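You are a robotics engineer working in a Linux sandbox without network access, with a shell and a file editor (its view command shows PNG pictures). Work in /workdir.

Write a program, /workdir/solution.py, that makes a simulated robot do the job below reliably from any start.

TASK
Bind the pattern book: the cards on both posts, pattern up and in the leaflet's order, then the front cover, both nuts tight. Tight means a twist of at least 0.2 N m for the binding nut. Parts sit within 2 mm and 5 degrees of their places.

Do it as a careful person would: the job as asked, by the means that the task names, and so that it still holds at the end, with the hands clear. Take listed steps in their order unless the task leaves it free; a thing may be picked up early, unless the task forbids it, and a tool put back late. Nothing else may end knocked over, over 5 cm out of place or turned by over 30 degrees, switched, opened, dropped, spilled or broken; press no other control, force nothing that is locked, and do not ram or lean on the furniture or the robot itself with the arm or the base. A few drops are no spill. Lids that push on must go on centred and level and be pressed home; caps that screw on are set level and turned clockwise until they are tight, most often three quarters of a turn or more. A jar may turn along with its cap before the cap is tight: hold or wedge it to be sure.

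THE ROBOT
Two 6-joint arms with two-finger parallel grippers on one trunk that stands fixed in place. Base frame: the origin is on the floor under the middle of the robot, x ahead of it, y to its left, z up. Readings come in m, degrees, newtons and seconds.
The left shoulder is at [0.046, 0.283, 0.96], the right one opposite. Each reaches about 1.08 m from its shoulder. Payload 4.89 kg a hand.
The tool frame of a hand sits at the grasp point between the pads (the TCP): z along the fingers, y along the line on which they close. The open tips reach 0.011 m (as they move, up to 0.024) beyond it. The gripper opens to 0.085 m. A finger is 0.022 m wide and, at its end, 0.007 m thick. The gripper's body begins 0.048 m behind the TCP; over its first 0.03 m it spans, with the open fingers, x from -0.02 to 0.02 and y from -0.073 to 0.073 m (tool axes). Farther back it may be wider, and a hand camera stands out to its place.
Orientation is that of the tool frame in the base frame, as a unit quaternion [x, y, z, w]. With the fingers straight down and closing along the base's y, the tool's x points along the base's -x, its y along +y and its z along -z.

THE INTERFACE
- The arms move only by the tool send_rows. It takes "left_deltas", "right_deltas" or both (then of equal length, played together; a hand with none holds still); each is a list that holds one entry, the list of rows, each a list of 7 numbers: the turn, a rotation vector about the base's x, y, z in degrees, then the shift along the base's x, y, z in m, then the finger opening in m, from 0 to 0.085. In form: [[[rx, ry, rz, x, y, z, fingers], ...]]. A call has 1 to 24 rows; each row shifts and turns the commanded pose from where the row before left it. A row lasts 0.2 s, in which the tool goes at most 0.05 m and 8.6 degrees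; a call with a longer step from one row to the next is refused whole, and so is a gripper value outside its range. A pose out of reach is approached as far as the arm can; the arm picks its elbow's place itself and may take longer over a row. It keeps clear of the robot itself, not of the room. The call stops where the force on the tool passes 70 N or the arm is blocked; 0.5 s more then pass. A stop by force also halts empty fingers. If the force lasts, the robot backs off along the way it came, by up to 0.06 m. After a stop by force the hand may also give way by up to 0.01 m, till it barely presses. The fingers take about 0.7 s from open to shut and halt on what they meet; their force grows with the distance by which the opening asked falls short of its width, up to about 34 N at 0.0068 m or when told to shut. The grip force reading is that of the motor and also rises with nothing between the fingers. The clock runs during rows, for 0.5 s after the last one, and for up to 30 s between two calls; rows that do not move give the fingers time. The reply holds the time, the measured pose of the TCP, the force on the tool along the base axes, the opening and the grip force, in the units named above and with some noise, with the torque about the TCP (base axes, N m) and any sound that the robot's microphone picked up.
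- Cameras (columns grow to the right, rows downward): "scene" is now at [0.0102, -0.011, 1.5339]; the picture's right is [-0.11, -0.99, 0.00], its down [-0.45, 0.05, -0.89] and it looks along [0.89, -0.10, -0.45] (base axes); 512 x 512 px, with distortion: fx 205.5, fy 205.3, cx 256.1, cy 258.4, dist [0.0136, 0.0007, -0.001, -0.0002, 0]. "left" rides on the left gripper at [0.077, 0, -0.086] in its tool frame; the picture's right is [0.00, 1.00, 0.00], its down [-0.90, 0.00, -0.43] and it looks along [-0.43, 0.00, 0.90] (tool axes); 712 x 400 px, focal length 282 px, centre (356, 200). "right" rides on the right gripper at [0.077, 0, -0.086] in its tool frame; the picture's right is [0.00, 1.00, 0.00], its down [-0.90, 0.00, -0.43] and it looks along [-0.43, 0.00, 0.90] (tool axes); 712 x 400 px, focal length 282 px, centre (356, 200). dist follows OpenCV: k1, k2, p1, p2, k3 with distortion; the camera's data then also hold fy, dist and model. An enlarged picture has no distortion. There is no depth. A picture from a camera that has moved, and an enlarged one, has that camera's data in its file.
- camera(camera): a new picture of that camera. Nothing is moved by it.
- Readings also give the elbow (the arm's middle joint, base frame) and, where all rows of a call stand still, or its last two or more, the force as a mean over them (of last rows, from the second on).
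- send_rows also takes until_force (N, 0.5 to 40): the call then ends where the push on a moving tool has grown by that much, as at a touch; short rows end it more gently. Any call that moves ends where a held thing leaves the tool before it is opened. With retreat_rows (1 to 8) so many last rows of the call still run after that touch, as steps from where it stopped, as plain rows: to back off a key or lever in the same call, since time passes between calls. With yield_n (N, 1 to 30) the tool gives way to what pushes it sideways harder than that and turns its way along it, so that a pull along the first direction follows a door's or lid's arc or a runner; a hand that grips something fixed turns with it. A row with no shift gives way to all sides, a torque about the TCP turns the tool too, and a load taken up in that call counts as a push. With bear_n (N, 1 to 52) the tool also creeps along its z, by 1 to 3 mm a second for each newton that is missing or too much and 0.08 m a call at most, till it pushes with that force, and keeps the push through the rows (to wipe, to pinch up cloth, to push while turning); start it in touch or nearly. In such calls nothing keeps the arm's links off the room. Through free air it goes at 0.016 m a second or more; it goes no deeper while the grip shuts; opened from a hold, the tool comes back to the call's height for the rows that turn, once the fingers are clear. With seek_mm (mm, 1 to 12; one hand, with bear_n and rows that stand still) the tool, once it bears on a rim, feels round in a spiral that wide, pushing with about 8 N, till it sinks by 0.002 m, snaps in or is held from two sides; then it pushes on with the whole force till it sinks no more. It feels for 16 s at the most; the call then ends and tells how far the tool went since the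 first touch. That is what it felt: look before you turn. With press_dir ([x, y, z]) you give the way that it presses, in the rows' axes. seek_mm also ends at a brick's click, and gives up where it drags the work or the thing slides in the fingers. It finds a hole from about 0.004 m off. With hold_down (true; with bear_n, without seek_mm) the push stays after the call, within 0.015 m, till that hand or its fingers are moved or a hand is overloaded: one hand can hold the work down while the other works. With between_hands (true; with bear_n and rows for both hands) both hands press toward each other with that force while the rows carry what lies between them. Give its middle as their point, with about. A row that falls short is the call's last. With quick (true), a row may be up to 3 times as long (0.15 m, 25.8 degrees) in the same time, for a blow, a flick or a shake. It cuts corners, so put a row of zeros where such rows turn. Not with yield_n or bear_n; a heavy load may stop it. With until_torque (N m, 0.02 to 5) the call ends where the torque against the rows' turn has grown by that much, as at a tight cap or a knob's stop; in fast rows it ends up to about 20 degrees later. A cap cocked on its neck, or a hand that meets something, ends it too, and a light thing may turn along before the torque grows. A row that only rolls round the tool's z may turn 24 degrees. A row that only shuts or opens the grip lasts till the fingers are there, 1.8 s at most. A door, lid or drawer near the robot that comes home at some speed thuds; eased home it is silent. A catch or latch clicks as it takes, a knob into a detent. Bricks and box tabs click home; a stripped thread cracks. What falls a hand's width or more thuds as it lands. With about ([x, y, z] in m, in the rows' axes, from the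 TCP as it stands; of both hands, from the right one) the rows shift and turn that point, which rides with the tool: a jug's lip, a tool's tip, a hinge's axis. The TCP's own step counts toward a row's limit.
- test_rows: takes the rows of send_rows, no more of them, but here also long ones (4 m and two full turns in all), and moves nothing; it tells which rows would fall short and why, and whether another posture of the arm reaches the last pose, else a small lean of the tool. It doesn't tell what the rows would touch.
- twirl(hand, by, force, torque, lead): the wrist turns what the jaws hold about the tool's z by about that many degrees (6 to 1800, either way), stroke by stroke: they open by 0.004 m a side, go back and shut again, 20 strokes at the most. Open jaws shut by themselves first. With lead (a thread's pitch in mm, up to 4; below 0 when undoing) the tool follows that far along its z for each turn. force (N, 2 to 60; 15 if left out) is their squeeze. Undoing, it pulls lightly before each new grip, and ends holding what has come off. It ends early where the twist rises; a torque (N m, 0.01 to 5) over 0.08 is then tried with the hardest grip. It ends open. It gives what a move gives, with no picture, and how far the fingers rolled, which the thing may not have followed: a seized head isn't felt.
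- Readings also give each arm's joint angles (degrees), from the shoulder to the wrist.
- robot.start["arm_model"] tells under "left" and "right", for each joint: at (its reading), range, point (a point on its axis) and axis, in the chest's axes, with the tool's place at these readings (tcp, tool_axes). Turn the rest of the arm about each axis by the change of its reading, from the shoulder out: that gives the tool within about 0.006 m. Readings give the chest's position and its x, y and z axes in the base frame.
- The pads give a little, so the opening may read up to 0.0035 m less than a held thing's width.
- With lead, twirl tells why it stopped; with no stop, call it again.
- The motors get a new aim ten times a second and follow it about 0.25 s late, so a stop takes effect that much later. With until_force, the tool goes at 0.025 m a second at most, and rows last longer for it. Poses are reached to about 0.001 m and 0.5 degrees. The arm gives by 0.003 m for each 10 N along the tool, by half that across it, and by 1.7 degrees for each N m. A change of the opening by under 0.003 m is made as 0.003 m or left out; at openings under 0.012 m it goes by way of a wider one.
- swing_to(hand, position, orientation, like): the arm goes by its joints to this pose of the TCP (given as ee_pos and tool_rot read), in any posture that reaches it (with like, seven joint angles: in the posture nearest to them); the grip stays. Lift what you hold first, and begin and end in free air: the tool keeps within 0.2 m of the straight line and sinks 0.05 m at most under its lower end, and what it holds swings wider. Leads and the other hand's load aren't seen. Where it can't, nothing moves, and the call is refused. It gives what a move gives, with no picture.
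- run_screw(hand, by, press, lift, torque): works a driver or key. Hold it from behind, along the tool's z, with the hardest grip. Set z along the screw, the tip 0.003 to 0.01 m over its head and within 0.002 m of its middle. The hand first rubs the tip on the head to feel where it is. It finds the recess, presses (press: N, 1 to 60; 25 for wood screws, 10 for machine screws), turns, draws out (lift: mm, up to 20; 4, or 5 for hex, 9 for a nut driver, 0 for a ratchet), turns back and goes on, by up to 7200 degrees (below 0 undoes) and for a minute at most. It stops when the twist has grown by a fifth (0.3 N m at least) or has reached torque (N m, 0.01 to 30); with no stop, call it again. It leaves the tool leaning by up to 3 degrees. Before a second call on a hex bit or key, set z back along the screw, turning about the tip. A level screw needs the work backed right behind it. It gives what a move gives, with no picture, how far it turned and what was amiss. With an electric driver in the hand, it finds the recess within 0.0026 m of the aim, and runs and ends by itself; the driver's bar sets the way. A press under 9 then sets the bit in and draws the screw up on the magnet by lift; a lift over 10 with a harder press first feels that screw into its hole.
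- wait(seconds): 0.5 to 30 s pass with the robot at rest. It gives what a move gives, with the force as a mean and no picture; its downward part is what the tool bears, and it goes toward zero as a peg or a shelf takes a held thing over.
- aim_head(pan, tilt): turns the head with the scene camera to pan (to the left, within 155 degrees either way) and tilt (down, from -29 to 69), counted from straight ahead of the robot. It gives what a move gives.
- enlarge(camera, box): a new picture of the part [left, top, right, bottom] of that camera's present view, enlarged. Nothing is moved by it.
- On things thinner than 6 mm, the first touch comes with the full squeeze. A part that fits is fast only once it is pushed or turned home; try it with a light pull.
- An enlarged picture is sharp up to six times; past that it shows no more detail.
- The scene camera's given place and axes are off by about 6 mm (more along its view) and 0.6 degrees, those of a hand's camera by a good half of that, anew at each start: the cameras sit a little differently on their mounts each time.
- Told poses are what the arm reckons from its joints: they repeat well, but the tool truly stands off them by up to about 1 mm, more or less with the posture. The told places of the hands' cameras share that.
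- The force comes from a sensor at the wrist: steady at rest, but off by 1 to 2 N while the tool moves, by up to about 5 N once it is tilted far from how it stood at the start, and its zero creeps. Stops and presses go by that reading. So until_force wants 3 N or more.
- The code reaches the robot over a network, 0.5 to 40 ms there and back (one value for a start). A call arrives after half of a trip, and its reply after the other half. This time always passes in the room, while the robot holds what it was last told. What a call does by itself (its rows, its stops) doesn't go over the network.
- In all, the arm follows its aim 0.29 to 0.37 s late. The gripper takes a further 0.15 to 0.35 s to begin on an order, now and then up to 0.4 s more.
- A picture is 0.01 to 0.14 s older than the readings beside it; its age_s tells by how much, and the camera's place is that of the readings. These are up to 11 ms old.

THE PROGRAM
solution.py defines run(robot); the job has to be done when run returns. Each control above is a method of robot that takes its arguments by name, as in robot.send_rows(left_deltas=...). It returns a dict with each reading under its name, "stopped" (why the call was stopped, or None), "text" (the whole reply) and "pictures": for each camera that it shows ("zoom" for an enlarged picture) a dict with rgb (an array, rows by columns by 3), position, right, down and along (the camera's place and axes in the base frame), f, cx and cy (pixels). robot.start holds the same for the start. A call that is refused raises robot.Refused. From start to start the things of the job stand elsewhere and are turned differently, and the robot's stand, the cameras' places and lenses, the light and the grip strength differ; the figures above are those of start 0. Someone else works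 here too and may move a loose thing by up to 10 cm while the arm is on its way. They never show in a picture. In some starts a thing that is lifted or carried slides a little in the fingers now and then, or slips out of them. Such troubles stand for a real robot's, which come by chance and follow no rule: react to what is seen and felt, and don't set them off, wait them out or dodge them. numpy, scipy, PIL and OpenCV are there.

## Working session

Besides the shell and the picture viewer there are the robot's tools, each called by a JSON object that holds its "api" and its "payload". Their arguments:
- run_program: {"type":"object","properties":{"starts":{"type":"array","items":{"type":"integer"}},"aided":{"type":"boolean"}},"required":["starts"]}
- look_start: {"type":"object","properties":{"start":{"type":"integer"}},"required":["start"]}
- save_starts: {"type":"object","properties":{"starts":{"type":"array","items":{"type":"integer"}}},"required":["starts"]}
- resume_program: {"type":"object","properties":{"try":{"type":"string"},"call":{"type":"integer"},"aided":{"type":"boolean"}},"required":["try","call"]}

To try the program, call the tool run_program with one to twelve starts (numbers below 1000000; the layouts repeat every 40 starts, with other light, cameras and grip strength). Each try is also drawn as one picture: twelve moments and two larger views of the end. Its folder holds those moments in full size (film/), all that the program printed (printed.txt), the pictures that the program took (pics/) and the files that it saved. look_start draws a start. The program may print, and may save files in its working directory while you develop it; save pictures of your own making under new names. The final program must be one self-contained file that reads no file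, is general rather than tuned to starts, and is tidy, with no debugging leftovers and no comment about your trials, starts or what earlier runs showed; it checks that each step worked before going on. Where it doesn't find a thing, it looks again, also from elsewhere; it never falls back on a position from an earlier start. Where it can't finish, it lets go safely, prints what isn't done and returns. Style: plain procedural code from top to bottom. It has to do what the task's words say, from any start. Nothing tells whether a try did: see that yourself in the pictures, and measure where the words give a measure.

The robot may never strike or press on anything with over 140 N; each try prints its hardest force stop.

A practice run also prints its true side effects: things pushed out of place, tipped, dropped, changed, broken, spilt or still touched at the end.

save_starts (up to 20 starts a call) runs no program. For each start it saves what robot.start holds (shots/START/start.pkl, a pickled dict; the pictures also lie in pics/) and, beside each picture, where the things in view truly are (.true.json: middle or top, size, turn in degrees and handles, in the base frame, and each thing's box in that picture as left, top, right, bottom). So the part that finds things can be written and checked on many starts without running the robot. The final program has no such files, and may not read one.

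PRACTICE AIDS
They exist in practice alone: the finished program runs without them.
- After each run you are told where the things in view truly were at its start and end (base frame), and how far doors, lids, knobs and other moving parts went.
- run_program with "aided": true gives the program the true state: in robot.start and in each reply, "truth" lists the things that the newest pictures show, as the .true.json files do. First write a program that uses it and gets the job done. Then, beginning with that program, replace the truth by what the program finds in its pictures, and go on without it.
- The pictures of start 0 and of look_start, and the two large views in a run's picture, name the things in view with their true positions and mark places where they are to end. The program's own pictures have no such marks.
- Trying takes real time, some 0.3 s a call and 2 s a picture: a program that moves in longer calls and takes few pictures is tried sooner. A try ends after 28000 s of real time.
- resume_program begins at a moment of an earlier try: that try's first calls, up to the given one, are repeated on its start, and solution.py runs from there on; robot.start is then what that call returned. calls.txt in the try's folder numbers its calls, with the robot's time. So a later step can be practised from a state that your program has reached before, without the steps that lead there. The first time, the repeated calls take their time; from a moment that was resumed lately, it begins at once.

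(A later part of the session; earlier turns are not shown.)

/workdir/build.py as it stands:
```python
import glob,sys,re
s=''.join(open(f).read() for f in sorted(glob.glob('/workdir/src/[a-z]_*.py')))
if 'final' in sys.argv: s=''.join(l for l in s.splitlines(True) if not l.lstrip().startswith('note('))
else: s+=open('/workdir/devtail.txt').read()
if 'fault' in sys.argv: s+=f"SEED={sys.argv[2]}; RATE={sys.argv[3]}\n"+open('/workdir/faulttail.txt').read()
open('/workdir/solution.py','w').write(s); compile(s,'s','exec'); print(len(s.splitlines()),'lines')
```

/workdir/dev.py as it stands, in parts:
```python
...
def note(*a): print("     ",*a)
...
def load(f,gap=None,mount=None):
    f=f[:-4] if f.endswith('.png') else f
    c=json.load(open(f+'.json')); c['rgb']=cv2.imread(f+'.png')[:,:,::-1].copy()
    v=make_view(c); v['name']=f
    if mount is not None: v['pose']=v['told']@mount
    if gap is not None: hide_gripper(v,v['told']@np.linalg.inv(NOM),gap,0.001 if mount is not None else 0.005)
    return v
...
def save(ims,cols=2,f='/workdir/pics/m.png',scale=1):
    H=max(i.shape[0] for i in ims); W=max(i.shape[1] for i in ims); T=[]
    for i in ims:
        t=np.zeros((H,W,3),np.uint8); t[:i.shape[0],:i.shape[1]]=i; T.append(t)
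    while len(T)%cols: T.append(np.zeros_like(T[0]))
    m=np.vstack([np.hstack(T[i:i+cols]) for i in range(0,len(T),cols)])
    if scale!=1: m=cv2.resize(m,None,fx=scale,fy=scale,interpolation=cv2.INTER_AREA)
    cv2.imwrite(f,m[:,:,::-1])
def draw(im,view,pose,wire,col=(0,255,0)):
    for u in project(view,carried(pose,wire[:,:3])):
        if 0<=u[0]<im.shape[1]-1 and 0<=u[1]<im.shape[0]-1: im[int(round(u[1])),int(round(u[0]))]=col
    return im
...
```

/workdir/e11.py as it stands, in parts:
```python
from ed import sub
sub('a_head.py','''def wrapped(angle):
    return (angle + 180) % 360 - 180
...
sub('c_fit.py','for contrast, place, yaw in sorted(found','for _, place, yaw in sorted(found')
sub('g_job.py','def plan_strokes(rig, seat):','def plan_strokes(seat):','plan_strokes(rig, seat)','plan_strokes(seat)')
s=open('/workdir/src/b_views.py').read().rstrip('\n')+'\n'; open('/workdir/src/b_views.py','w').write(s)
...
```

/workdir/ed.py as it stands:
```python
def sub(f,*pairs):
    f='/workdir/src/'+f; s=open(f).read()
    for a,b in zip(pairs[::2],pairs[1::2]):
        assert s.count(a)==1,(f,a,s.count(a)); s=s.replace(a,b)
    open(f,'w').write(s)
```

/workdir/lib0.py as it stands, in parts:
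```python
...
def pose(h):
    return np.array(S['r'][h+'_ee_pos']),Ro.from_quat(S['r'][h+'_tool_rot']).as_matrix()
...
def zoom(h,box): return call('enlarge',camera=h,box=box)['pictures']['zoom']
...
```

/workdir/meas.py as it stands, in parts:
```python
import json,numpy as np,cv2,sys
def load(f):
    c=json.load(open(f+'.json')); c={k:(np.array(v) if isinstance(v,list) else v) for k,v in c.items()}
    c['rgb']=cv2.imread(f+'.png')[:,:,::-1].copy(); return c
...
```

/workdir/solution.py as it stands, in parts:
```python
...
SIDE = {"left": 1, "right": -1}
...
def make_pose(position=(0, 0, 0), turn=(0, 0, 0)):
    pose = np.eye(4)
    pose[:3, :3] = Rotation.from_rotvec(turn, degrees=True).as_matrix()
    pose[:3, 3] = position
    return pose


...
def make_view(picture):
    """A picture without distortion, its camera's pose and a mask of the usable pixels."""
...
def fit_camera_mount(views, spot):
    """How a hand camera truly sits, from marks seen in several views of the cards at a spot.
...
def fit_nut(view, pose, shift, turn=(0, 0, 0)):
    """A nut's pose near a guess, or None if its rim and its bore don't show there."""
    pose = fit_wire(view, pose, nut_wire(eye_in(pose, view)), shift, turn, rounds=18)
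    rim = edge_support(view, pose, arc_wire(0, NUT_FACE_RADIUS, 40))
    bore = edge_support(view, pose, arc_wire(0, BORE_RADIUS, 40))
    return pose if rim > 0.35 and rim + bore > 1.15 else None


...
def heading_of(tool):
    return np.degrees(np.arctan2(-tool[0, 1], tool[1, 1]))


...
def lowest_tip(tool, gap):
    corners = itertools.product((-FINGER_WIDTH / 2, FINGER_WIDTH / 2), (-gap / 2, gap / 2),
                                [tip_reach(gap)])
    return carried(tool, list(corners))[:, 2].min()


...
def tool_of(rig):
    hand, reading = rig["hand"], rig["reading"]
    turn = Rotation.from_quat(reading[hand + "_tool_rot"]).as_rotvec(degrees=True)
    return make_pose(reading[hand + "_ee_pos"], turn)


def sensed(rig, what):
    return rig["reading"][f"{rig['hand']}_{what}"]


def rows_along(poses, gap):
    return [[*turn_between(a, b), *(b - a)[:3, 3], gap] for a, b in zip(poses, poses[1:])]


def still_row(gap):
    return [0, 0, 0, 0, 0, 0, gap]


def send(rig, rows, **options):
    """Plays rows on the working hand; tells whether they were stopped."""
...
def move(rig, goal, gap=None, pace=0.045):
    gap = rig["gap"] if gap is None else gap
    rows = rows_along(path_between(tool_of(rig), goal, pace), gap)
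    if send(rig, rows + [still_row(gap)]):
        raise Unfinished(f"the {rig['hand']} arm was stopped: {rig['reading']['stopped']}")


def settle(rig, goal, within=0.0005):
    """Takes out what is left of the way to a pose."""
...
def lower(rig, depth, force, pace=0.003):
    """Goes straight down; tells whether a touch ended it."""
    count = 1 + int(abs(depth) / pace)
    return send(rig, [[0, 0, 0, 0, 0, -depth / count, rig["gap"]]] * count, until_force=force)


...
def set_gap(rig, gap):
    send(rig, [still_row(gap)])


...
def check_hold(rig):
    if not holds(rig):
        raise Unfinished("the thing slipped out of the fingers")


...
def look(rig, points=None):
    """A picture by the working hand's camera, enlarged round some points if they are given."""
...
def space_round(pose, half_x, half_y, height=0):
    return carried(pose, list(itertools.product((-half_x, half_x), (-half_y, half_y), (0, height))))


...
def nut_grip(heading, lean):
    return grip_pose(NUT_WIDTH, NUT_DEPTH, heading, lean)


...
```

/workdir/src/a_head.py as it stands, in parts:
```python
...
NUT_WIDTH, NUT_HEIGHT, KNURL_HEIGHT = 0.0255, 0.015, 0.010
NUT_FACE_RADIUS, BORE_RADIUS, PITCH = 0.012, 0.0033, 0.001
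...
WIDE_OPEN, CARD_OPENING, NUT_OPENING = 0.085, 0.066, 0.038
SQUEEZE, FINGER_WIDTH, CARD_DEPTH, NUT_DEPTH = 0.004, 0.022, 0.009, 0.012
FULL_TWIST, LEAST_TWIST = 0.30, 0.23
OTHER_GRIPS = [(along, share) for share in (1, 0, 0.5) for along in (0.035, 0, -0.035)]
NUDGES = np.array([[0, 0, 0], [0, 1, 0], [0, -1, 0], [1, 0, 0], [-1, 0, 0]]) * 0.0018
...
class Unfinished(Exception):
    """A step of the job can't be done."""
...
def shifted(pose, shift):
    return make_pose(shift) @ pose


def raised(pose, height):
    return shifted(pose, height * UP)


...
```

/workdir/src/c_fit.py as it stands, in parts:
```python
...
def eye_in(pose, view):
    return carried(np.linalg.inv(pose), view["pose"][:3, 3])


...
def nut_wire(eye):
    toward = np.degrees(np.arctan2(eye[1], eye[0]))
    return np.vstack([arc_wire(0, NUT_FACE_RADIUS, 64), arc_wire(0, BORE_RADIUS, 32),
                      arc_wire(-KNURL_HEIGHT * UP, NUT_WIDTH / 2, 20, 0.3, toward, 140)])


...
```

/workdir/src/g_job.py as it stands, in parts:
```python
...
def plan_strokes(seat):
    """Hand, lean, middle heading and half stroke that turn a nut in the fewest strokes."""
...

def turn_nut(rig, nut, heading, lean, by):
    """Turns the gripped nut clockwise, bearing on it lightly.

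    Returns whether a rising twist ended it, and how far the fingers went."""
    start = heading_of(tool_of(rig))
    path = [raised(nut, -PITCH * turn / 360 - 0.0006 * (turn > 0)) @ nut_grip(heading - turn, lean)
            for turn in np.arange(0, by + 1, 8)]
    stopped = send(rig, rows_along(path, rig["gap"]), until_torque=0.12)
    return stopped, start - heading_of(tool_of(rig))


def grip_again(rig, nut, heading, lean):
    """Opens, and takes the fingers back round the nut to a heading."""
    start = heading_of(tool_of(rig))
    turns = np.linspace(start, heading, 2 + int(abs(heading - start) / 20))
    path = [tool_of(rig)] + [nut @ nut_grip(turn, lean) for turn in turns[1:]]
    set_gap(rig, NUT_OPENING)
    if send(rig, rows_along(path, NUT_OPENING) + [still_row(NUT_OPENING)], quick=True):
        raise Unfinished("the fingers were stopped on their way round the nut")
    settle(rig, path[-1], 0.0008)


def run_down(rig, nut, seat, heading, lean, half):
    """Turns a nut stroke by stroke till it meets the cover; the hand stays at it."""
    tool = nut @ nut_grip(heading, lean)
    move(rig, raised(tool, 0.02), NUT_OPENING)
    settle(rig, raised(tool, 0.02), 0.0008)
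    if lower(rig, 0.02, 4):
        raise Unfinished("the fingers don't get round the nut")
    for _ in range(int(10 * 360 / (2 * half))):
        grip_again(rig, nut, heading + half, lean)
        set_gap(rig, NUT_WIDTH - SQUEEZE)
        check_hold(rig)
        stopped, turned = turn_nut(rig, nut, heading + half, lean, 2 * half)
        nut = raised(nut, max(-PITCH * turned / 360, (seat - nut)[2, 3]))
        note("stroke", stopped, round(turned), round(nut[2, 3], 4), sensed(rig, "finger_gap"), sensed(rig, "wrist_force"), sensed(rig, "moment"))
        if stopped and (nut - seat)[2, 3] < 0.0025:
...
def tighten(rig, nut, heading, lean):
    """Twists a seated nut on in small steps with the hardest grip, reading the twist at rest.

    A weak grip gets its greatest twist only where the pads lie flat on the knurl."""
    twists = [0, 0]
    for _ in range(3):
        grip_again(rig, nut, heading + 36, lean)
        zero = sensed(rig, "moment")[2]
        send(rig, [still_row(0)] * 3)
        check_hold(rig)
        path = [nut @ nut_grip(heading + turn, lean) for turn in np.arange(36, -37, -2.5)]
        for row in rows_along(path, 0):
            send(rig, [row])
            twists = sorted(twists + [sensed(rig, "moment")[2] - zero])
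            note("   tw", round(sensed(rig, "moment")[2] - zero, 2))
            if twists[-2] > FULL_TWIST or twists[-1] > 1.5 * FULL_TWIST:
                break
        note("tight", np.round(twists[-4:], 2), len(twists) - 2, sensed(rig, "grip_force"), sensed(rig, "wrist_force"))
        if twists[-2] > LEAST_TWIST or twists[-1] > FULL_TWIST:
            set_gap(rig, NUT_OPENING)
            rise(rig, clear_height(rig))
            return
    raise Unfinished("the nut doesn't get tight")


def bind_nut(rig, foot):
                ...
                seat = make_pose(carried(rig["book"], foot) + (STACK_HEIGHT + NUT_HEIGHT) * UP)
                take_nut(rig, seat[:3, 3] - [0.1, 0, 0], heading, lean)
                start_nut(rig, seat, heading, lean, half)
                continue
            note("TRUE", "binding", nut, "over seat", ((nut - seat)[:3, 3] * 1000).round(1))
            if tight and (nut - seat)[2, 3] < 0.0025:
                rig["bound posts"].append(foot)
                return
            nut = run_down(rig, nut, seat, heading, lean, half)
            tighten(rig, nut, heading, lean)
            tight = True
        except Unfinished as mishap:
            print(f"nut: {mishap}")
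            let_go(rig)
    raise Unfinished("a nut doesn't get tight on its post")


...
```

View /workdir/runs/021_start126/film.png

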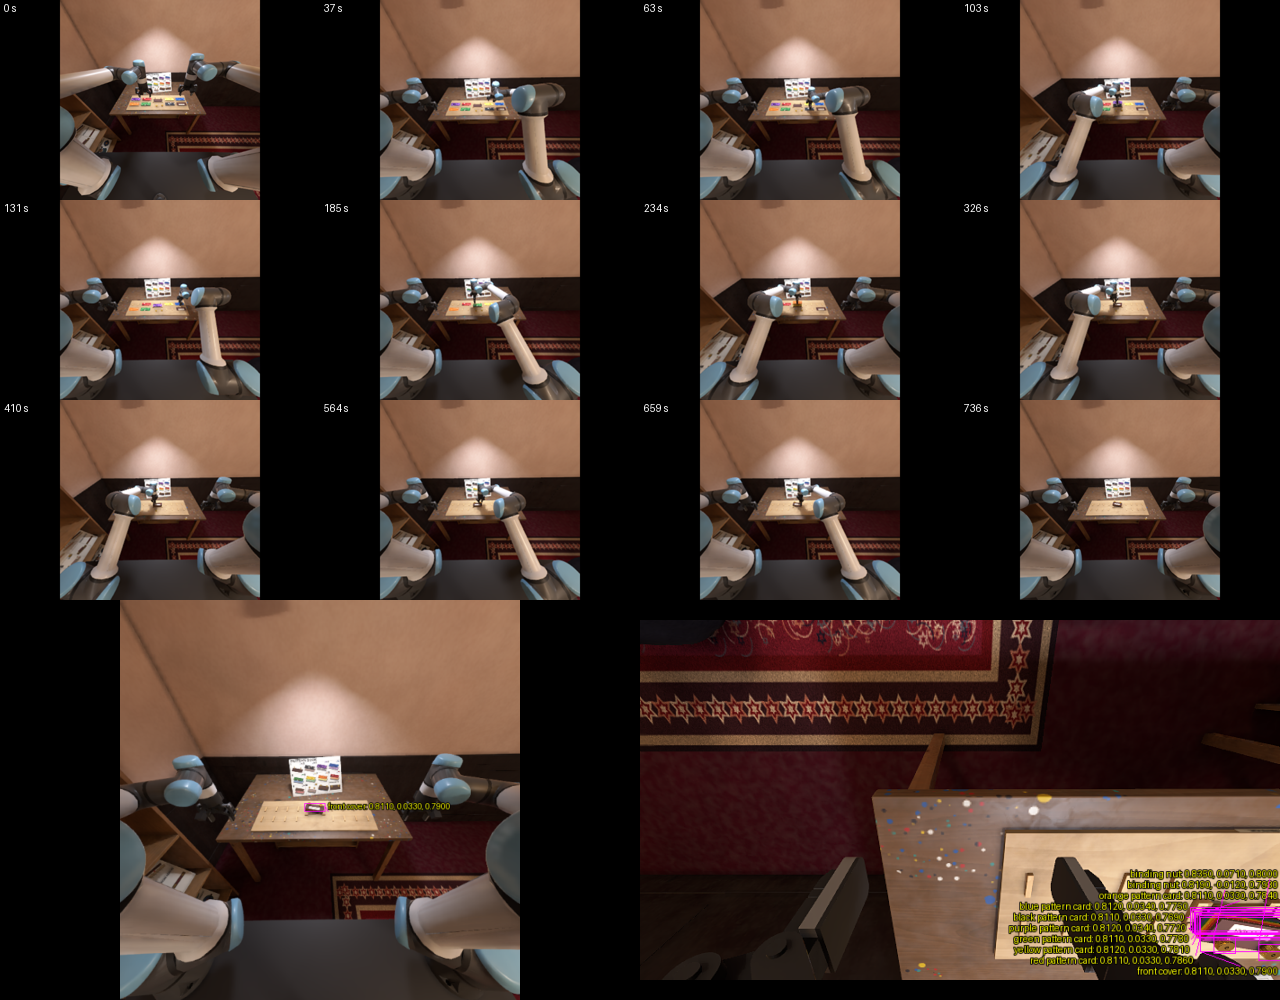

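```bash
cd /workdir; cat runs/021_start126/printed.txt; grep -v send_rows runs/021_start126/calls.txt | tail -22 | tr '\n' ';'; ls runs/021_start126/pics/*.png | tail -22 | xargs -n1 basename | tr '\n' ' '
```

```text
The book is bound: black, purple, blue, green, yellow, orange, red, front cover, both nuts tight.
173 279.9 s camera;180 290.8 s enlarge;188 301.3 s enlarge;191 308.9 s enlarge;192 308.9 s enlarge;194 311.3 s camera;196 314.1 s enlarge;203 324.6 s enlarge;210 340.1 s enlarge;211 340.1 s enlarge;296 515.0 s enlarge;297 515.0 s enlarge;300 522.7 s enlarge;301 522.8 s enlarge;303 525.0 s camera;305 529.1 s camera;307 532.8 s enlarge;314 543.0 s enlarge;323 559.5 s enlarge;324 559.5 s enlarge;409 731.9 s enlarge;410 732.0 s enlarge;206_right.png 213_zoom.png 222_zoom.png 226_zoom.png 227_zoom.png 229_left.png 231_zoom.png 238_zoom.png 246_zoom.png 247_zoom.png 340_zoom.png 341_zoom.png 344_zoom.png 345_zoom.png 347_right.png 349_right.png 351_zoom.png 359_zoom.png 368_zoom.png 369_zoom.png 459_zoom.png 460_zoom.png 
```

```bash
cd /workdir && python3 -c "
from dev import *
r='runs/021_start126/pics/'
save([cv2.imread(r+f+'_zoom.png')[:,:,::-1] for f in ('340','368','459','460')],2)"; sed -n '385,411p' runs/021_start126/calls.txt | tr '\n' ';'
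```

```text
385 707.2 s send_rows;386 708.9 s send_rows;387 709.9 s send_rows;388 710.8 s send_rows;389 711.7 s send_rows;390 712.6 s send_rows;391 713.5 s send_rows;392 714.5 s send_rows;393 715.4 s send_rows;394 716.3 s send_rows;395 717.2 s send_rows;396 718.1 s send_rows;397 719.1 s send_rows;398 720.1 s send_rows;399 721.3 s send_rows;400 722.2 s send_rows;401 723.1 s send_rows;402 724.0 s send_rows;403 725.0 s send_rows;404 726.2 s send_rows;405 727.2 s send_rows;406 728.5 s send_rows;407 729.8 s send_rows;408 731.9 s send_rows;409 731.9 s enlarge;410 732.0 s enlarge;411 735.9 s send_rows;
```

View /workdir/pics/m.png

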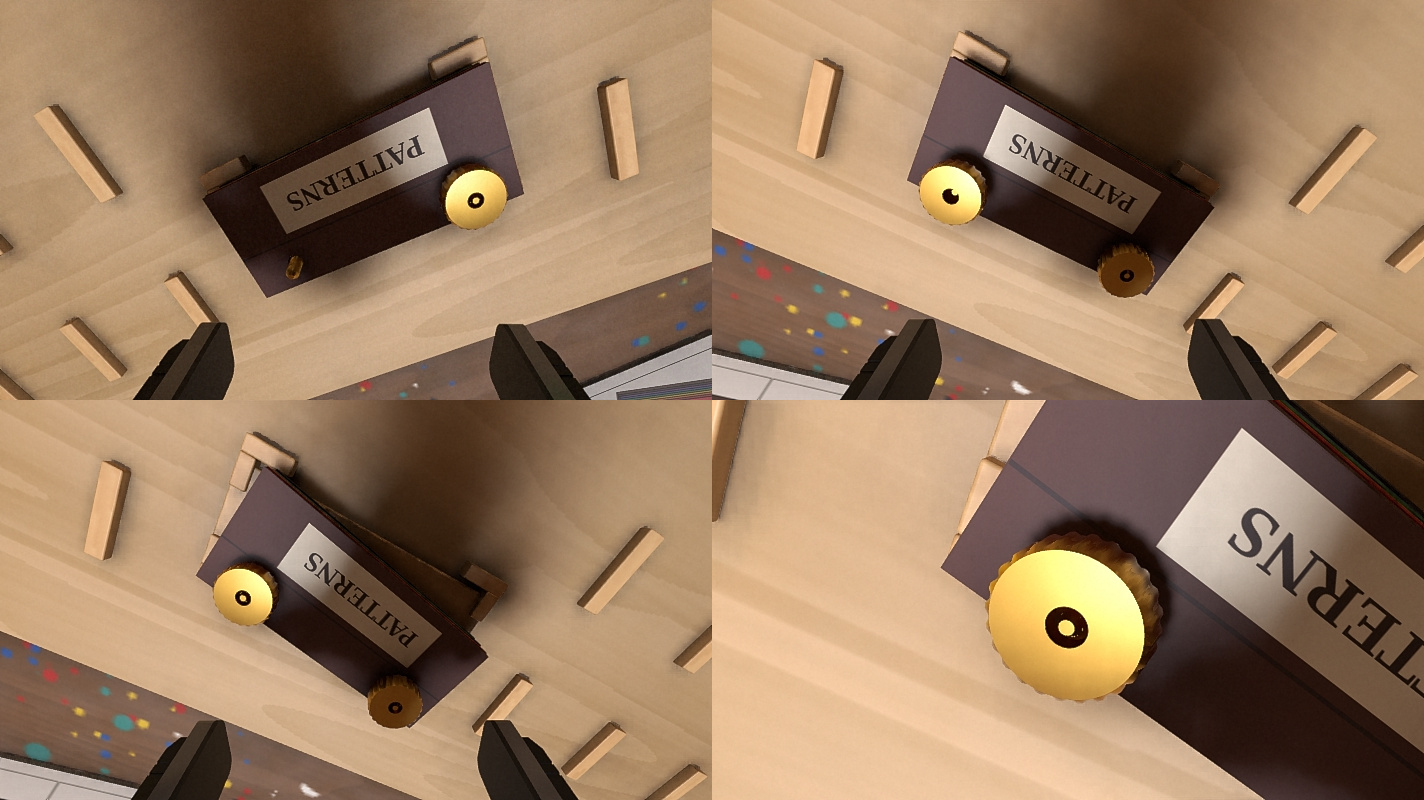

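```bash
cd /workdir && sed -n '376,386p' runs/021_start126/calls.txt | tr '\n' ';'; python3 build.py; cat >> solution.py <<'E'
def _run(robot):
    rig = {"robot": robot, "reading": robot.start, "hand": "right", "gap": 0, "taken": None, "height": 0.764, "mounts": {}}
    def show(tag):
        r=robot.camera(camera="right")
        T={t['name'][:5]+(str(t['centre'][1]>0.03) if 'nut' in t['name'] else ''):t for t in r['truth']}
        print(tag,tool_of(rig)[:3,3].round(4),round(heading_of(tool_of(rig)),1),sensed(rig,'finger_gap'),sensed(rig,'grip_force'),sensed(rig,'wrist_force'),sensed(rig,'moment'),[(T[k]['centre'],T[k]['yaw'],T[k]['tilt']) for k in ('front','bindiFalse') if k in T])
    show('start')
    tool=tool_of(rig); h=heading_of(tool)
    nut=make_pose((tool@np.linalg.inv(nut_grip(h,0)))[:3,3])
    path = [nut @ nut_grip(h + turn, 0) for turn in np.arange(0, -49, -2.5)]
    for row in rows_along(path, 0):
        send(rig,[row]); show('')
E
```

```text
376 683.7 s send_rows;377 685.0 s send_rows;378 690.9 s send_rows;379 692.6 s send_rows;380 695.5 s send_rows;381 696.6 s send_rows;382 698.7 s send_rows;383 703.8 s send_rows;384 705.1 s send_rows;385 707.2 s send_rows;386 708.9 s send_rows;1392 lines
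```

{"api": "resume_program", "payload": {"try": "021_start126", "call": 386, "aided": true}}

```text
start 126: the program ran to its end; ended at 727 s after 39 calls; force stops 0; side effects: swatch nut is still touched; picture: runs/022_start126/film.png
truly, at the start (base frame, m): black pattern card middle [0.731, -0.135, 0.762], turned -90.0 degrees; purple pattern card middle [0.831, 0.355, 0.762], turned -90.0 degrees; blue pattern card middle [0.831, -0.295, 0.762], turned -90.0 degrees; green pattern card middle [0.731, 0.195, 0.762], turned -90.0 degrees; yellow pattern card middle [0.831, -0.135, 0.762], turned -90.0 degrees; orange pattern card middle [0.731, 0.355, 0.762], turned -90.0 degrees; red pattern card middle [0.831, 0.195, 0.762], turned -90.0 degrees; front cover middle [0.731, -0.295, 0.763], turned -90.0 degrees; binding nut middle [0.698, 0.047, 0.76], turned 17.0 degrees; binding nut middle [0.703, -0.03, 0.76], turned -105.0 degrees; kit board middle [0.781, 0.03, 0.752], turned -90.0 degrees; back cover middle [0.801, 0.03, 0.783], turned -90.0 degrees
truly, at the end (base frame, m): black pattern card middle [0.811, 0.033, 0.769], turned -101.0 degrees; purple pattern card middle [0.812, 0.033, 0.772], turned -101.0 degrees; blue pattern card middle [0.812, 0.033, 0.775], turned -101.0 degrees; green pattern card middle [0.811, 0.033, 0.777], turned -101.0 degrees; yellow pattern card middle [0.812, 0.033, 0.78], turned -101.0 degrees; orange pattern card middle [0.811, 0.033, 0.783], turned -101.0 degrees; red pattern card middle [0.811, 0.033, 0.786], turned -101.0 degrees; front cover middle [0.811, 0.033, 0.79], turned -101.0 degrees; binding nut middle [0.819, -0.012, 0.798], turned -26.0 degrees; binding nut middle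 [0.835, 0.071, 0.8], turned -140.0 degrees; back cover middle [0.812, 0.033, 0.785], turned -101.0 degrees; kit board middle [0.781, 0.03, 0.752], turned -90.0 degrees; leaflet middle [1.121, 0.023, 0.873], turned -81.0 degrees
08, 0.031, 0.79], -97.0, 2), ([0.819, -0.012, 0.798], -3.0, 2)]
 [ 0.819  -0.0123  0.8165] 55.0 0.0261 36.2 [0.8, 3.2, -0.1] [-0.03, -0.01, 0.17] [([0.808, 0.031, 0.79], -98.0, 2), ([0.819, -0.012, 0.798], -6.0, 2)]
 [ 0.819  -0.0123  0.8165] 52.7 0.0261 35.8 [0.7, 2.9, 0.1] [0.05, -0.05, 0.19] [([0.808, 0.031, 0.79], -98.0, 2), ([0.819, -0.012, 0.798], -8.0, 2)]
 [ 0.819  -0.0122  0.8165] 49.9 0.0261 35.8 [0.9, 3.1, 0.2] [0.01, 0.01, 0.22] [([0.808, 0.032, 0.79], -98.0, 2), ([0.819, -0.012, 0.798], -11.0, 2)]
 [ 0.8191 -0.0122  0.8165] 47.6 0.0261 36.3 [1.0, 3.7, -0.1] [-0.06, 0.02, 0.23] [([0.809, 0.032, 0.79], -98.0, 2), ([0.819, -0.012, 0.798], -13.0, 2)]
 [ 0.8191 -0.0121  0.8165] 45.0 0.0261 35.9 [-0.3, 2.8, 0.1] [0.13, -0.03, 0.25] [([0.809, 0.032, 0.79], -99.0, 2), ([0.819, -0.012, 0.798], -15.0, 2)]
 [ 0.8191 -0.0121  0.8165] 42.9 0.0261 35.8 [-0.1, 2.8, 0.1] [0.04, -0.02, 0.25] [([0.809, 0.032, 0.79], -99.0, 2), ([0.819, -0.012, 0.798], -17.0, 2)]
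 [ 0.8191 -0.0122  0.8164] 40.1 0.0261 35.5 [-0.2, 3.2, 0.4] [0.01, 0.03, 0.23] [([0.809, 0.032, 0.79], -99.0, 2), ([0.819, -0.012, 0.798], -19.0, 2)]
 [ 0.8189 -0.0122  0.8163] 37.6 0.0261 35.4 [-1.0, 2.6, 0.2] [0.16, -0.04, 0.24] [([0.809, 0.032, 0.79], -99.0, 2), ([0.819, -0.012, 0.798], -19.0, 2)]
 [ 0.8186 -0.0123  0.8162] 35.0 0.0255 35.7 [0.4, 3.7, 0.0] [0.12, 0.06, 0.23] [([0.809, 0.032, 0.79], -99.0, 2), ([0.819, -0.012, 0.798], -20.0, 2)]
 [ 0.8186 -0.0123  0.8161] 32.6 0.0255 35.9 [-3.0, 2.8, -0.2] [0.14, 0.05, 0.19] [([0.81, 0.032, 0.79], -99.0, 2), ([0.819, -0.012, 0.798], -20.0, 2)]
 [ 0.8185 -0.0123  0.8161] 30.0 0.0255 35.7 [-2.5, 3.3, -0.2] [0.12, 0.09, 0.15] [([0.81, 0.032, 0.79], -100.0, 2), ([0.819, -0.012, 0.798], -20.0, 2)]
 [ 0.8184 -0.0124  0.8161] 27.5 0.0252 35.8 [-2.5, 2.9, -0.2] [0.18, 0.12, 0.15] [([0.81, 0.032, 0.79], -100.0, 2), ([0.819, -0.012, 0.798], -21.0, 2)]
 [ 0.8183 -0.0124  0.8161] 25.1 0.0252 35.4 [-2.6, 2.5, -0.1] [0.11, 0.04, 0.25] [([0.81, 0.032, 0.79], -100.0, 2), ([0.819, -0.012, 0.798], -21.0, 2)]
 [ 0.8183 -0.0123  0.8161] 22.8 0.0252 36.2 [-2.4, 3.0, -0.1] [0.15, 0.12, 0.29] [([0.81, 0.032, 0.79], -100.0, 2), ([0.819, -0.012, 0.798], -22.0, 2)]
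 [ 0.8185 -0.0122  0.8161] 20.0 0.0252 36.2 [-1.8, 2.8, -0.1] [0.08, 0.07, 0.29] [([0.811, 0.033, 0.79], -101.0, 2), ([0.819, -0.012, 0.798], -24.0, 2)]
 [ 0.8185 -0.0121  0.8161] 17.9 0.0252 35.6 [-1.7, 3.0, 0.2] [0.19, 0.16, 0.31] [([0.811, 0.033, 0.79], -101.0, 2), ([0.819, -0.012, 0.798], -26.0, 2)]
time 727.1
```

```bash
cd /workdir && head -6 runs/022_start126/printed.txt; python3 build.py; cat >> solution.py <<'E'
def _run(robot):
    rig = {"robot": robot, "reading": robot.start, "hand": "right", "gap": 0, "taken": None, "height": 0.764, "mounts": {}}
    r=robot.camera(camera="right")
    T={t['name'][:5]+(str(t['centre'][1]>0.03) if 'nut' in t['name'] else ''):t for t in r['truth']}
    print(tool_of(rig)[:3,3].round(4),round(heading_of(tool_of(rig)),1),sensed(rig,'finger_gap'),sensed(rig,'grip_force'),sensed(rig,'wrist_force'),sensed(rig,'moment'),robot.start.get('stopped'),[(T[k]['centre'],T[k]['yaw'],T[k]['tilt']) for k in ('front','bindiFalse') if k in T])
E
```

```text
start [ 0.8188 -0.0126  0.8166] 64.7 0.0261 35.9 [-1.5, 0.4, 0.2] [0.04, 0.0, 0.01] [([0.805, 0.03, 0.79], -95.0, 2), ([0.818, -0.013, 0.798], 4.0, 2)]
 [ 0.8189 -0.0123  0.8166] 62.4 0.0261 35.7 [0.0, 1.5, -0.1] [-0.01, -0.15, 0.12] [([0.807, 0.031, 0.79], -97.0, 2), ([0.819, -0.012, 0.798], 2.0, 2)]
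 [ 0.8189 -0.0123  0.8165] 60.1 0.0261 36.1 [-0.1, 2.9, -0.4] [0.04, -0.14, 0.13] [([0.808, 0.031, 0.79], -97.0, 2), ([0.819, -0.012, 0.798], -1.0, 2)]
 [ 0.8189 -0.0123  0.8165] 57.4 0.0261 35.5 [0.4, 3.2, 0.0] [-0.01, -0.06, 0.16] [([0.808, 0.031, 0.79], -97.0, 2), ([0.819, -0.012, 0.798], -3.0, 2)]
 [ 0.819  -0.0123  0.8165] 55.0 0.0261 36.2 [0.8, 3.2, -0.1] [-0.03, -0.01, 0.17] [([0.808, 0.031, 0.79], -98.0, 2), ([0.819, -0.012, 0.798], -6.0, 2)]
 [ 0.819  -0.0123  0.8165] 52.7 0.0261 35.8 [0.7, 2.9, 0.1] [0.05, -0.05, 0.19] [([0.808, 0.031, 0.79], -98.0, 2), ([0.819, -0.012, 0.798], -8.0, 2)]
1392 lines
```

{"api": "resume_program", "payload": {"try": "021_start126", "call": 383, "aided": true}}

```text
start 126: the program ran to its end; ended at 704 s after 1 calls; force stops 0; side effects: swatch nut is still touched; picture: runs/023_start126/film.png
truly, at the start (base frame, m): black pattern card middle [0.731, -0.135, 0.762], turned -90.0 degrees; purple pattern card middle [0.831, 0.355, 0.762], turned -90.0 degrees; blue pattern card middle [0.831, -0.295, 0.762], turned -90.0 degrees; green pattern card middle [0.731, 0.195, 0.762], turned -90.0 degrees; yellow pattern card middle [0.831, -0.135, 0.762], turned -90.0 degrees; orange pattern card middle [0.731, 0.355, 0.762], turned -90.0 degrees; red pattern card middle [0.831, 0.195, 0.762], turned -90.0 degrees; front cover middle [0.731, -0.295, 0.763], turned -90.0 degrees; binding nut middle [0.698, 0.047, 0.76], turned 17.0 degrees; binding nut middle [0.703, -0.03, 0.76], turned -105.0 degrees; kit board middle [0.781, 0.03, 0.752], turned -90.0 degrees; back cover middle [0.801, 0.03, 0.783], turned -90.0 degrees
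truly, at the end (base frame, m): black pattern card middle [0.805, 0.031, 0.768], turned -95.0 degrees; purple pattern card middle [0.806, 0.031, 0.771], turned -94.0 degrees; blue pattern card middle [0.806, 0.031, 0.774], turned -94.0 degrees; green pattern card middle [0.805, 0.031, 0.777], turned -94.0 degrees; yellow pattern card middle [0.806, 0.031, 0.78], turned -95.0 degrees; orange pattern card middle [0.805, 0.031, 0.783], turned -95.0 degrees; red pattern card middle [0.805, 0.031, 0.786], turned -95.0 degrees; front cover middle [0.805, 0.03, 0.79], turned -95.0 degrees; binding nut middle [0.818, -0.013, 0.798], turned 4.0 degrees; binding nut middle [0.825, 0.071, 0.8], turned -133.0 degrees; back cover middle [0.806, 0.031, 0.785], turned -94.0 degrees; kit board middle [0.781, 0.03, 0.752], turned -90.0 degrees; leaflet middle [1.121, 0.023, 0.873], turned -81.0 degrees
[ 0.8183 -0.0126  0.8162] -38.4 0.0252 19.9 [-0.8, -0.1, 0.7] [0.0, -0.02, -0.08] stopped in row 21 (right hand): the torque grew by the amount asked; the commanded pose is now the measured one [([0.805, 0.03, 0.79], -95.0, 2), ([0.818, -0.013, 0.798], 4.0, 2)]
time 0
```

```bash
cd /workdir && cat > e12.py <<'E'
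from ed import sub
sub('a_head.py','''FULL_TWIST, LEAST_TWIST = 0.30, 0.23
''','''FULL_TWIST, LEAST_TWIST, BEARING = 0.30, 0.23, 0.0015
''')
sub('g_job.py','''def turn_nut(rig, nut, heading, lean, by):
    """Turns the gripped nut clockwise, bearing on it lightly.

    Returns whether a rising twist ended it, and how far the fingers went."""
    start = heading_of(tool_of(rig))
    path = [raised(nut, -PITCH * turn / 360 - 0.0006 * (turn > 0)) @ nut_grip(heading - turn, lean)
            for turn in np.arange(0, by + 1, 8)]
    stopped = send(rig, rows_along(path, rig["gap"]), until_torque=0.12)
    return stopped, start - heading_of(tool_of(rig))


def grip_again(rig, nut, heading, lean):
    """Opens, and takes the fingers back round the nut to a heading."""
    start = heading_of(tool_of(rig))
    turns = np.linspace(start, heading, 2 + int(abs(heading - start) / 20))
    path = [tool_of(rig)] + [nut @ nut_grip(turn, lean) for turn in turns[1:]]
    set_gap(rig, NUT_OPENING)
    if send(rig, rows_along(path, NUT_OPENING) + [still_row(NUT_OPENING)], quick=True):
        raise Unfinished("the fingers were stopped on their way round the nut")
    settle(rig, path[-1], 0.0008)


def run_down(rig, nut, seat, heading, lean, half):
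    """Turns a nut stroke by stroke till it meets the cover; the hand stays at it."""
    tool = nut @ nut_grip(heading, lean)
    move(rig, raised(tool, 0.02), NUT_OPENING)
    settle(rig, raised(tool, 0.02), 0.0008)
    if lower(rig, 0.02, 4):
        raise Unfinished("the fingers don't get round the nut")
    for _ in range(int(10 * 360 / (2 * half))):
        grip_again(rig, nut, heading + half, lean)
        set_gap(rig, NUT_WIDTH - SQUEEZE)
        check_hold(rig)
        stopped, turned = turn_nut(rig, nut, heading + half, lean, 2 * half)
        nut = raised(nut, max(-PITCH * turned / 360, (seat - nut)[2, 3]))
''','''def turning_rows(nut, heading, lean, by, step, gap):
    """Rows that turn a gripped nut clockwise, bearing on it so that the book stays down."""
    path = [raised(nut, -PITCH * turn / 360 - BEARING * (turn > 0)) @ nut_grip(heading - turn, lean)
            for turn in np.arange(0, by + 1, step)]
    return rows_along(path, gap)


def round_nut(rig, nut, heading, lean):
    """Opens, and takes the fingers round the nut to a heading."""
    set_gap(rig, NUT_OPENING)
    start = heading_of(tool_of(rig))
    turns = np.linspace(start, heading, 2 + int(abs(heading - start) / 20))
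    path = [tool_of(rig)] + [nut @ nut_grip(turn, lean) for turn in turns[1:]]
    if send(rig, rows_along(path, NUT_OPENING) + [still_row(NUT_OPENING)], quick=True):
        raise Unfinished("the fingers were stopped on their way round the nut")
    settle(rig, path[-1])


def centre_on_nut(rig, nut, heading, lean, half):
    """Brings the open fingers round a nut on its post, and returns its exact pose.

    It is seen from both ends of a stroke: the camera's own error turns along, and drops out."""
    tool = raised(nut @ nut_grip(heading, lean), 0.02)
    move(rig, tool, NUT_OPENING)
    settle(rig, tool, 0.0008)
    if lower(rig, 0.02, 4):
        raise Unfinished("the fingers don't get round the nut")
    sightings = []
    for turn in (-half, half):
        round_nut(rig, nut, heading + turn, lean)
        seen = fit_nut(look(rig, space_round(nut, 0.02, 0.02)), nut, (0.002, 0.002, 0))
        if seen is None:
            raise Unfinished("the nut doesn't show between the fingers")
        sightings.append(complex(*seen[:2, 3]))
    axis, error = np.linalg.solve(np.c_[[1, 1], np.exp(1j * np.radians([-half, half]))], sightings)
    note("centred", np.round(np.array([axis - complex(*nut[:2, 3]), error]) * 1000, 1))
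    return make_pose((axis.real, axis.imag, nut[2, 3]))


def run_down(rig, nut, seat, heading, lean, half):
    """Turns a nut stroke by stroke till it meets the cover, and returns its pose there."""
    for _ in range(int(10 * 360 / (2 * half))):
        round_nut(rig, nut, heading + half, lean)
        set_gap(rig, NUT_WIDTH - SQUEEZE)
        check_hold(rig)
        stopped = send(rig, turning_rows(nut, heading + half, lean, 2 * half, 8, rig["gap"]),
                       until_torque=0.12)
        turned = heading + half - heading_of(tool_of(rig))
        nut = raised(nut, max(-PITCH * turned / 360, (seat - nut)[2, 3]))
''','''        grip_again(rig, nut, heading + 36, lean)
''','''        round_nut(rig, nut, heading + 36, lean)
''','''        path = [nut @ nut_grip(heading + turn, lean) for turn in np.arange(36, -37, -2.5)]
        for row in rows_along(path, 0):
''','''        for row in turning_rows(nut, heading + 36, lean, 72, 2.5, 0):
''','''            note("   tw", round(sensed(rig, "moment")[2] - zero, 2))
''','''            note("   tw", round(sensed(rig, "moment")[2] - zero, 2), sensed(rig, "wrist_force"), round(lowest_tip(tool_of(rig), sensed(rig, "finger_gap")), 4))
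''','''            nut = run_down(rig, nut, seat, heading, lean, half)
''','''            nut = centre_on_nut(rig, nut, heading, lean, half)
            nut = run_down(rig, nut, seat, heading, lean, half)
''')
E
python3 e12.py; python3 build.py; cat >> solution.py <<'E'
def _run(robot):
    global BEARING
    rig = {"robot": robot, "reading": robot.start, "hand": "right", "gap": NUT_OPENING, "taken": None, "height": 0.764, "mounts": {"right":np.eye(4)}}
    def show(tag):
        r=robot.camera(camera="right")
        T={t['name'][:5]+(str(t['centre'][1]>0.03) if 'nut' in t['name'] else ''):t for t in r['truth']}
        print(tag,tool_of(rig)[:2,3].round(4),sensed(rig,'wrist_force'),[(T[k]['centre'],T[k]['yaw'],T[k]['tilt']) for k in ('front','bindiTrue') if k in T])
    seat=make_pose((0.817,-0.012,0.805))
    hand,lean,heading,half=plan_strokes(seat)
    nut=make_pose((0.8183,-0.0126,0.811))
    import json
    c=make_view(robot.camera(camera="right")["pictures"]["right"])
    nut=centre_on_nut(rig,nut,heading,lean,half); print('axis',nut[:3,3])
    for off in ((0,0),(0.0013,-0.0006),(0,-0.0015)):
      for BEARING in (0.0025,0.0015,0.0006):
        n=shifted(nut,(*off,0))
        round_nut(rig,n,heading+half,lean); set_gap(rig,NUT_WIDTH-SQUEEZE)
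        rows=turning_rows(n,heading+half,lean,2*half,8,rig['gap'])
        send(rig,rows[:12]); show(f'{off} {BEARING} mid'); send(rig,rows[12:]); show('    end')
        nut=raised(nut,-0.00053)
    set_gap(rig,NUT_OPENING); show('open')
E
python3 - <<'E'
s=open('/workdir/solution.py').read()
s=s.replace('''    import json
    c=make_view(robot.camera(camera="right")["pictures"]["right"])
''','''    robot.start=dict(robot.camera(camera="right"))
''')
open('/workdir/solution.py','w').write(s)
E
```

```text
1406 lines
```

{"api": "resume_program", "payload": {"try": "021_start126", "call": 324, "aided": true}}

```text
start 126: the program crashed; ended at 567 s after 5 calls; force stops 0; side effects: none; picture: runs/024_start126/film.png
truly, at the start (base frame, m): black pattern card middle [0.731, -0.135, 0.762], turned -90.0 degrees; purple pattern card middle [0.831, 0.355, 0.762], turned -90.0 degrees; blue pattern card middle [0.831, -0.295, 0.762], turned -90.0 degrees; green pattern card middle [0.731, 0.195, 0.762], turned -90.0 degrees; yellow pattern card middle [0.831, -0.135, 0.762], turned -90.0 degrees; orange pattern card middle [0.731, 0.355, 0.762], turned -90.0 degrees; red pattern card middle [0.831, 0.195, 0.762], turned -90.0 degrees; front cover middle [0.731, -0.295, 0.763], turned -90.0 degrees; binding nut middle [0.698, 0.047, 0.76], turned 17.0 degrees; binding nut middle [0.703, -0.03, 0.76], turned -105.0 degrees; kit board middle [0.781, 0.03, 0.752], turned -90.0 degrees; back cover middle [0.801, 0.03, 0.783], turned -90.0 degrees
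truly, at the end (base frame, m): black pattern card middle [0.801, 0.029, 0.766], turned -90.0 degrees; purple pattern card middle [0.802, 0.029, 0.769], turned -90.0 degrees; blue pattern card middle [0.802, 0.029, 0.772], turned -90.0 degrees; green pattern card middle [0.801, 0.029, 0.775], turned -90.0 degrees; yellow pattern card middle [0.802, 0.029, 0.778], turned -90.0 degrees; orange pattern card middle [0.801, 0.029, 0.781], turned -90.0 degrees; red pattern card middle [0.801, 0.029, 0.784], turned -90.0 degrees; front cover middle [0.801, 0.029, 0.788], turned -90.0 degrees; binding nut middle [0.818, -0.013, 0.803], turned -80.0 degrees; binding nut middle [0.818, 0.071, 0.797], turned -129.0 degrees; back cover middle [0.802, 0.029, 0.783], turned -90.0 degrees; kit board middle [0.781, 0.03, 0.752], turned -90.0 degrees; leaflet middle [1.121, 0.023, 0.873], turned -81.0 degrees
Traceback (most recent call last):
  File "solution.py", line 1404, in run
    _run(_Spy(robot))
    ~~~~^^^^^^^^^^^^^
  File "solution.py", line 1418, in _run
    nut=centre_on_nut(rig,nut,heading,lean,half); print('axis',nut[:3,3])
  File "solution.py", line 1256, in centre_on_nut
    seen = fit_nut(look(rig, space_round(nut, 0.02, 0.02)), nut, (0.002, 0.002, 0))
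                   ~~~~^^^^^^^^^^^^^^^^^^^^^^^^^^^^^^^^^^^
  File "solution.py", line 799, in look
    whole, camera = camera_on_tool(rig)
                    ~~~~~~~~~~~~~~^^^^^
  File "solution.py", line 790, in camera_on_tool
    return view, np.linalg.inv(tool_of({**rig, "reading": rig["robot"].start})) @ view["told"]
                               ~~~~~~~^^^^^^^^^^^^^^^^^^^^^^^^^^^^^^^^^^^^^^^^
  File "solution.py", line 632, in tool_of
    turn = Rotation.from_quat(reading[hand + "_tool_rot"]).as_rotvec(degrees=True)
                              ~~~~~~~^^^^^^^^^^^^^^^^^^^^
KeyError: 'right_tool_rot'
```

```bash
cd /workdir && cut -c1-190 runs/024_start126/log.txt
```

```text
(no output)
```

```bash
cd /workdir && python3 - <<'E'
s=open('/workdir/solution.py').read()
s=s.replace('''    robot.start=dict(robot.camera(camera="right"))
''','''    rig["reading"]=robot.wait(seconds=0.5); robot.start={**rig["reading"],"pictures":robot.camera(camera="right")["pictures"]}
''')
open('/workdir/solution.py','w').write(s)
E
```

```text
(no output)
```

{"api": "resume_program", "payload": {"try": "021_start126", "call": 324, "aided": true}}

```text
start 126: the program crashed; ended at 570 s after 9 calls; force stops 0; side effects: none; picture: runs/025_start126/film.png
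truly, at the start (base frame, m): black pattern card middle [0.731, -0.135, 0.762], turned -90.0 degrees; purple pattern card middle [0.831, 0.355, 0.762], turned -90.0 degrees; blue pattern card middle [0.831, -0.295, 0.762], turned -90.0 degrees; green pattern card middle [0.731, 0.195, 0.762], turned -90.0 degrees; yellow pattern card middle [0.831, -0.135, 0.762], turned -90.0 degrees; orange pattern card middle [0.731, 0.355, 0.762], turned -90.0 degrees; red pattern card middle [0.831, 0.195, 0.762], turned -90.0 degrees; front cover middle [0.731, -0.295, 0.763], turned -90.0 degrees; binding nut middle [0.698, 0.047, 0.76], turned 17.0 degrees; binding nut middle [0.703, -0.03, 0.76], turned -105.0 degrees; kit board middle [0.781, 0.03, 0.752], turned -90.0 degrees; back cover middle [0.801, 0.03, 0.783], turned -90.0 degrees
truly, at the end (base frame, m): black pattern card middle [0.801, 0.029, 0.766], turned -90.0 degrees; purple pattern card middle [0.802, 0.029, 0.769], turned -90.0 degrees; blue pattern card middle [0.802, 0.029, 0.772], turned -90.0 degrees; green pattern card middle [0.801, 0.029, 0.775], turned -90.0 degrees; yellow pattern card middle [0.802, 0.029, 0.778], turned -90.0 degrees; orange pattern card middle [0.801, 0.029, 0.781], turned -90.0 degrees; red pattern card middle [0.801, 0.029, 0.784], turned -90.0 degrees; front cover middle [0.801, 0.029, 0.788], turned -90.0 degrees; binding nut middle [0.818, -0.013, 0.803], turned -80.0 degrees; binding nut middle [0.818, 0.071, 0.797], turned -129.0 degrees; back cover middle [0.802, 0.029, 0.783], turned -90.0 degrees; kit board middle [0.781, 0.03, 0.752], turned -90.0 degrees; leaflet middle [1.121, 0.023, 0.873], turned -81.0 degrees
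Traceback (most recent call last):
  File "solution.py", line 1404, in run
    _run(_Spy(robot))
    ~~~~^^^^^^^^^^^^^
  File "solution.py", line 1418, in _run
    nut=centre_on_nut(rig,nut,heading,lean,half); print('axis',nut[:3,3])
  File "solution.py", line 1258, in centre_on_nut
    raise Unfinished("the nut doesn't show between the fingers")
<run_path>.Unfinished: the nut doesn't show between the fingers
```

```bash
cd /workdir && head -9 runs/025_start126/log.txt | cut -c1-190
```

```text
   9  569.9    nut [ 0.819  -0.0132  0.811 ] 0.0 0.43 0.01
```

```bash
cd /workdir && ls runs/025_start126/pics/*.png; python3 -c "
from dev import *
f=sorted(glob.glob('runs/025_start126/pics/*zoom.png'))[-1]
v=load(f); im=v['rgb'].copy(); p=make_pose((0.819,-0.0132,0.811)); draw(im,v,p,nut_wire(eye_in(p,v))); save([v['rgb'],im])"
```

```text
runs/025_start126/pics/371_zoom.png
runs/025_start126/pics/373_right.png
runs/025_start126/pics/380_zoom.png
```

View /workdir/pics/m.png

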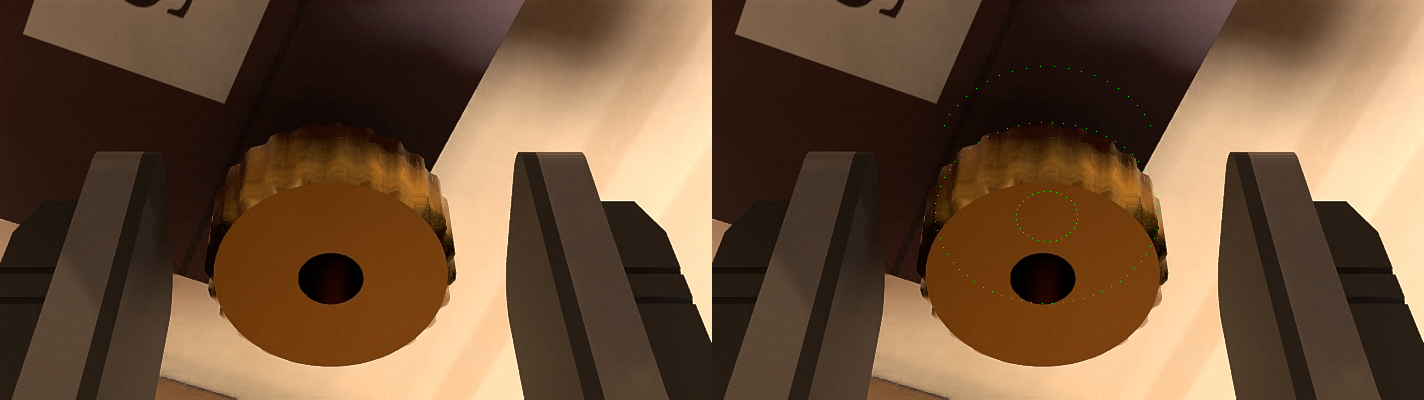

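```bash
cd /workdir && cat > mnt.py <<'E'
from dev import *
import dev
def mounts_from(run,by):
    dev.note=lambda *a:None
    out={}
    for hand in SIDE:
        fs=[f for f in sorted(glob.glob(f'{run}/pics/*_{hand}.png')) if '000_' not in f][:5]
        views=[load(f,0.085) for f in fs]
        spot=np.array([by[0],by[1]+SIDE[hand]*0.2,0.764])
        m,h=fit_camera_mount(views,spot); out[hand]=m; out['h']=h
    return out
if __name__=='__main__':
    import sys
    M=mounts_from(sys.argv[1],eval(sys.argv[2])); print({k:np.round(v,6).tolist() for k,v in M.items()})
E
M=$(python3 mnt.py runs/021_start126 "(0.781,0.03)"); echo $M | cut -c1-400; python3 - "$M" <<'E'
import sys
s=open('/workdir/solution.py').read()
s=s.replace('"mounts": {"right":np.eye(4)}','"mounts": {k:np.array(v) for k,v in %s.items()}'%sys.argv[1])
open('/workdir/solution.py','w').write(s)
E
```

```text
{'left': [[0.999995, 0.003184, -3e-05, -0.000762], [-0.003184, 0.999992, 0.002313, -0.001499], [3.8e-05, -0.002313, 0.999997, 0.002689], [0.0, 0.0, 0.0, 1.0]], 'h': 0.764667, 'right': [[0.999991, 0.002031, 0.003763, -0.000435], [-0.002028, 0.999998, -0.000611, -0.005312], [-0.003764, 0.000603, 0.999993, 0.005707], [0.0, 0.0, 0.0, 1.0]]}
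```

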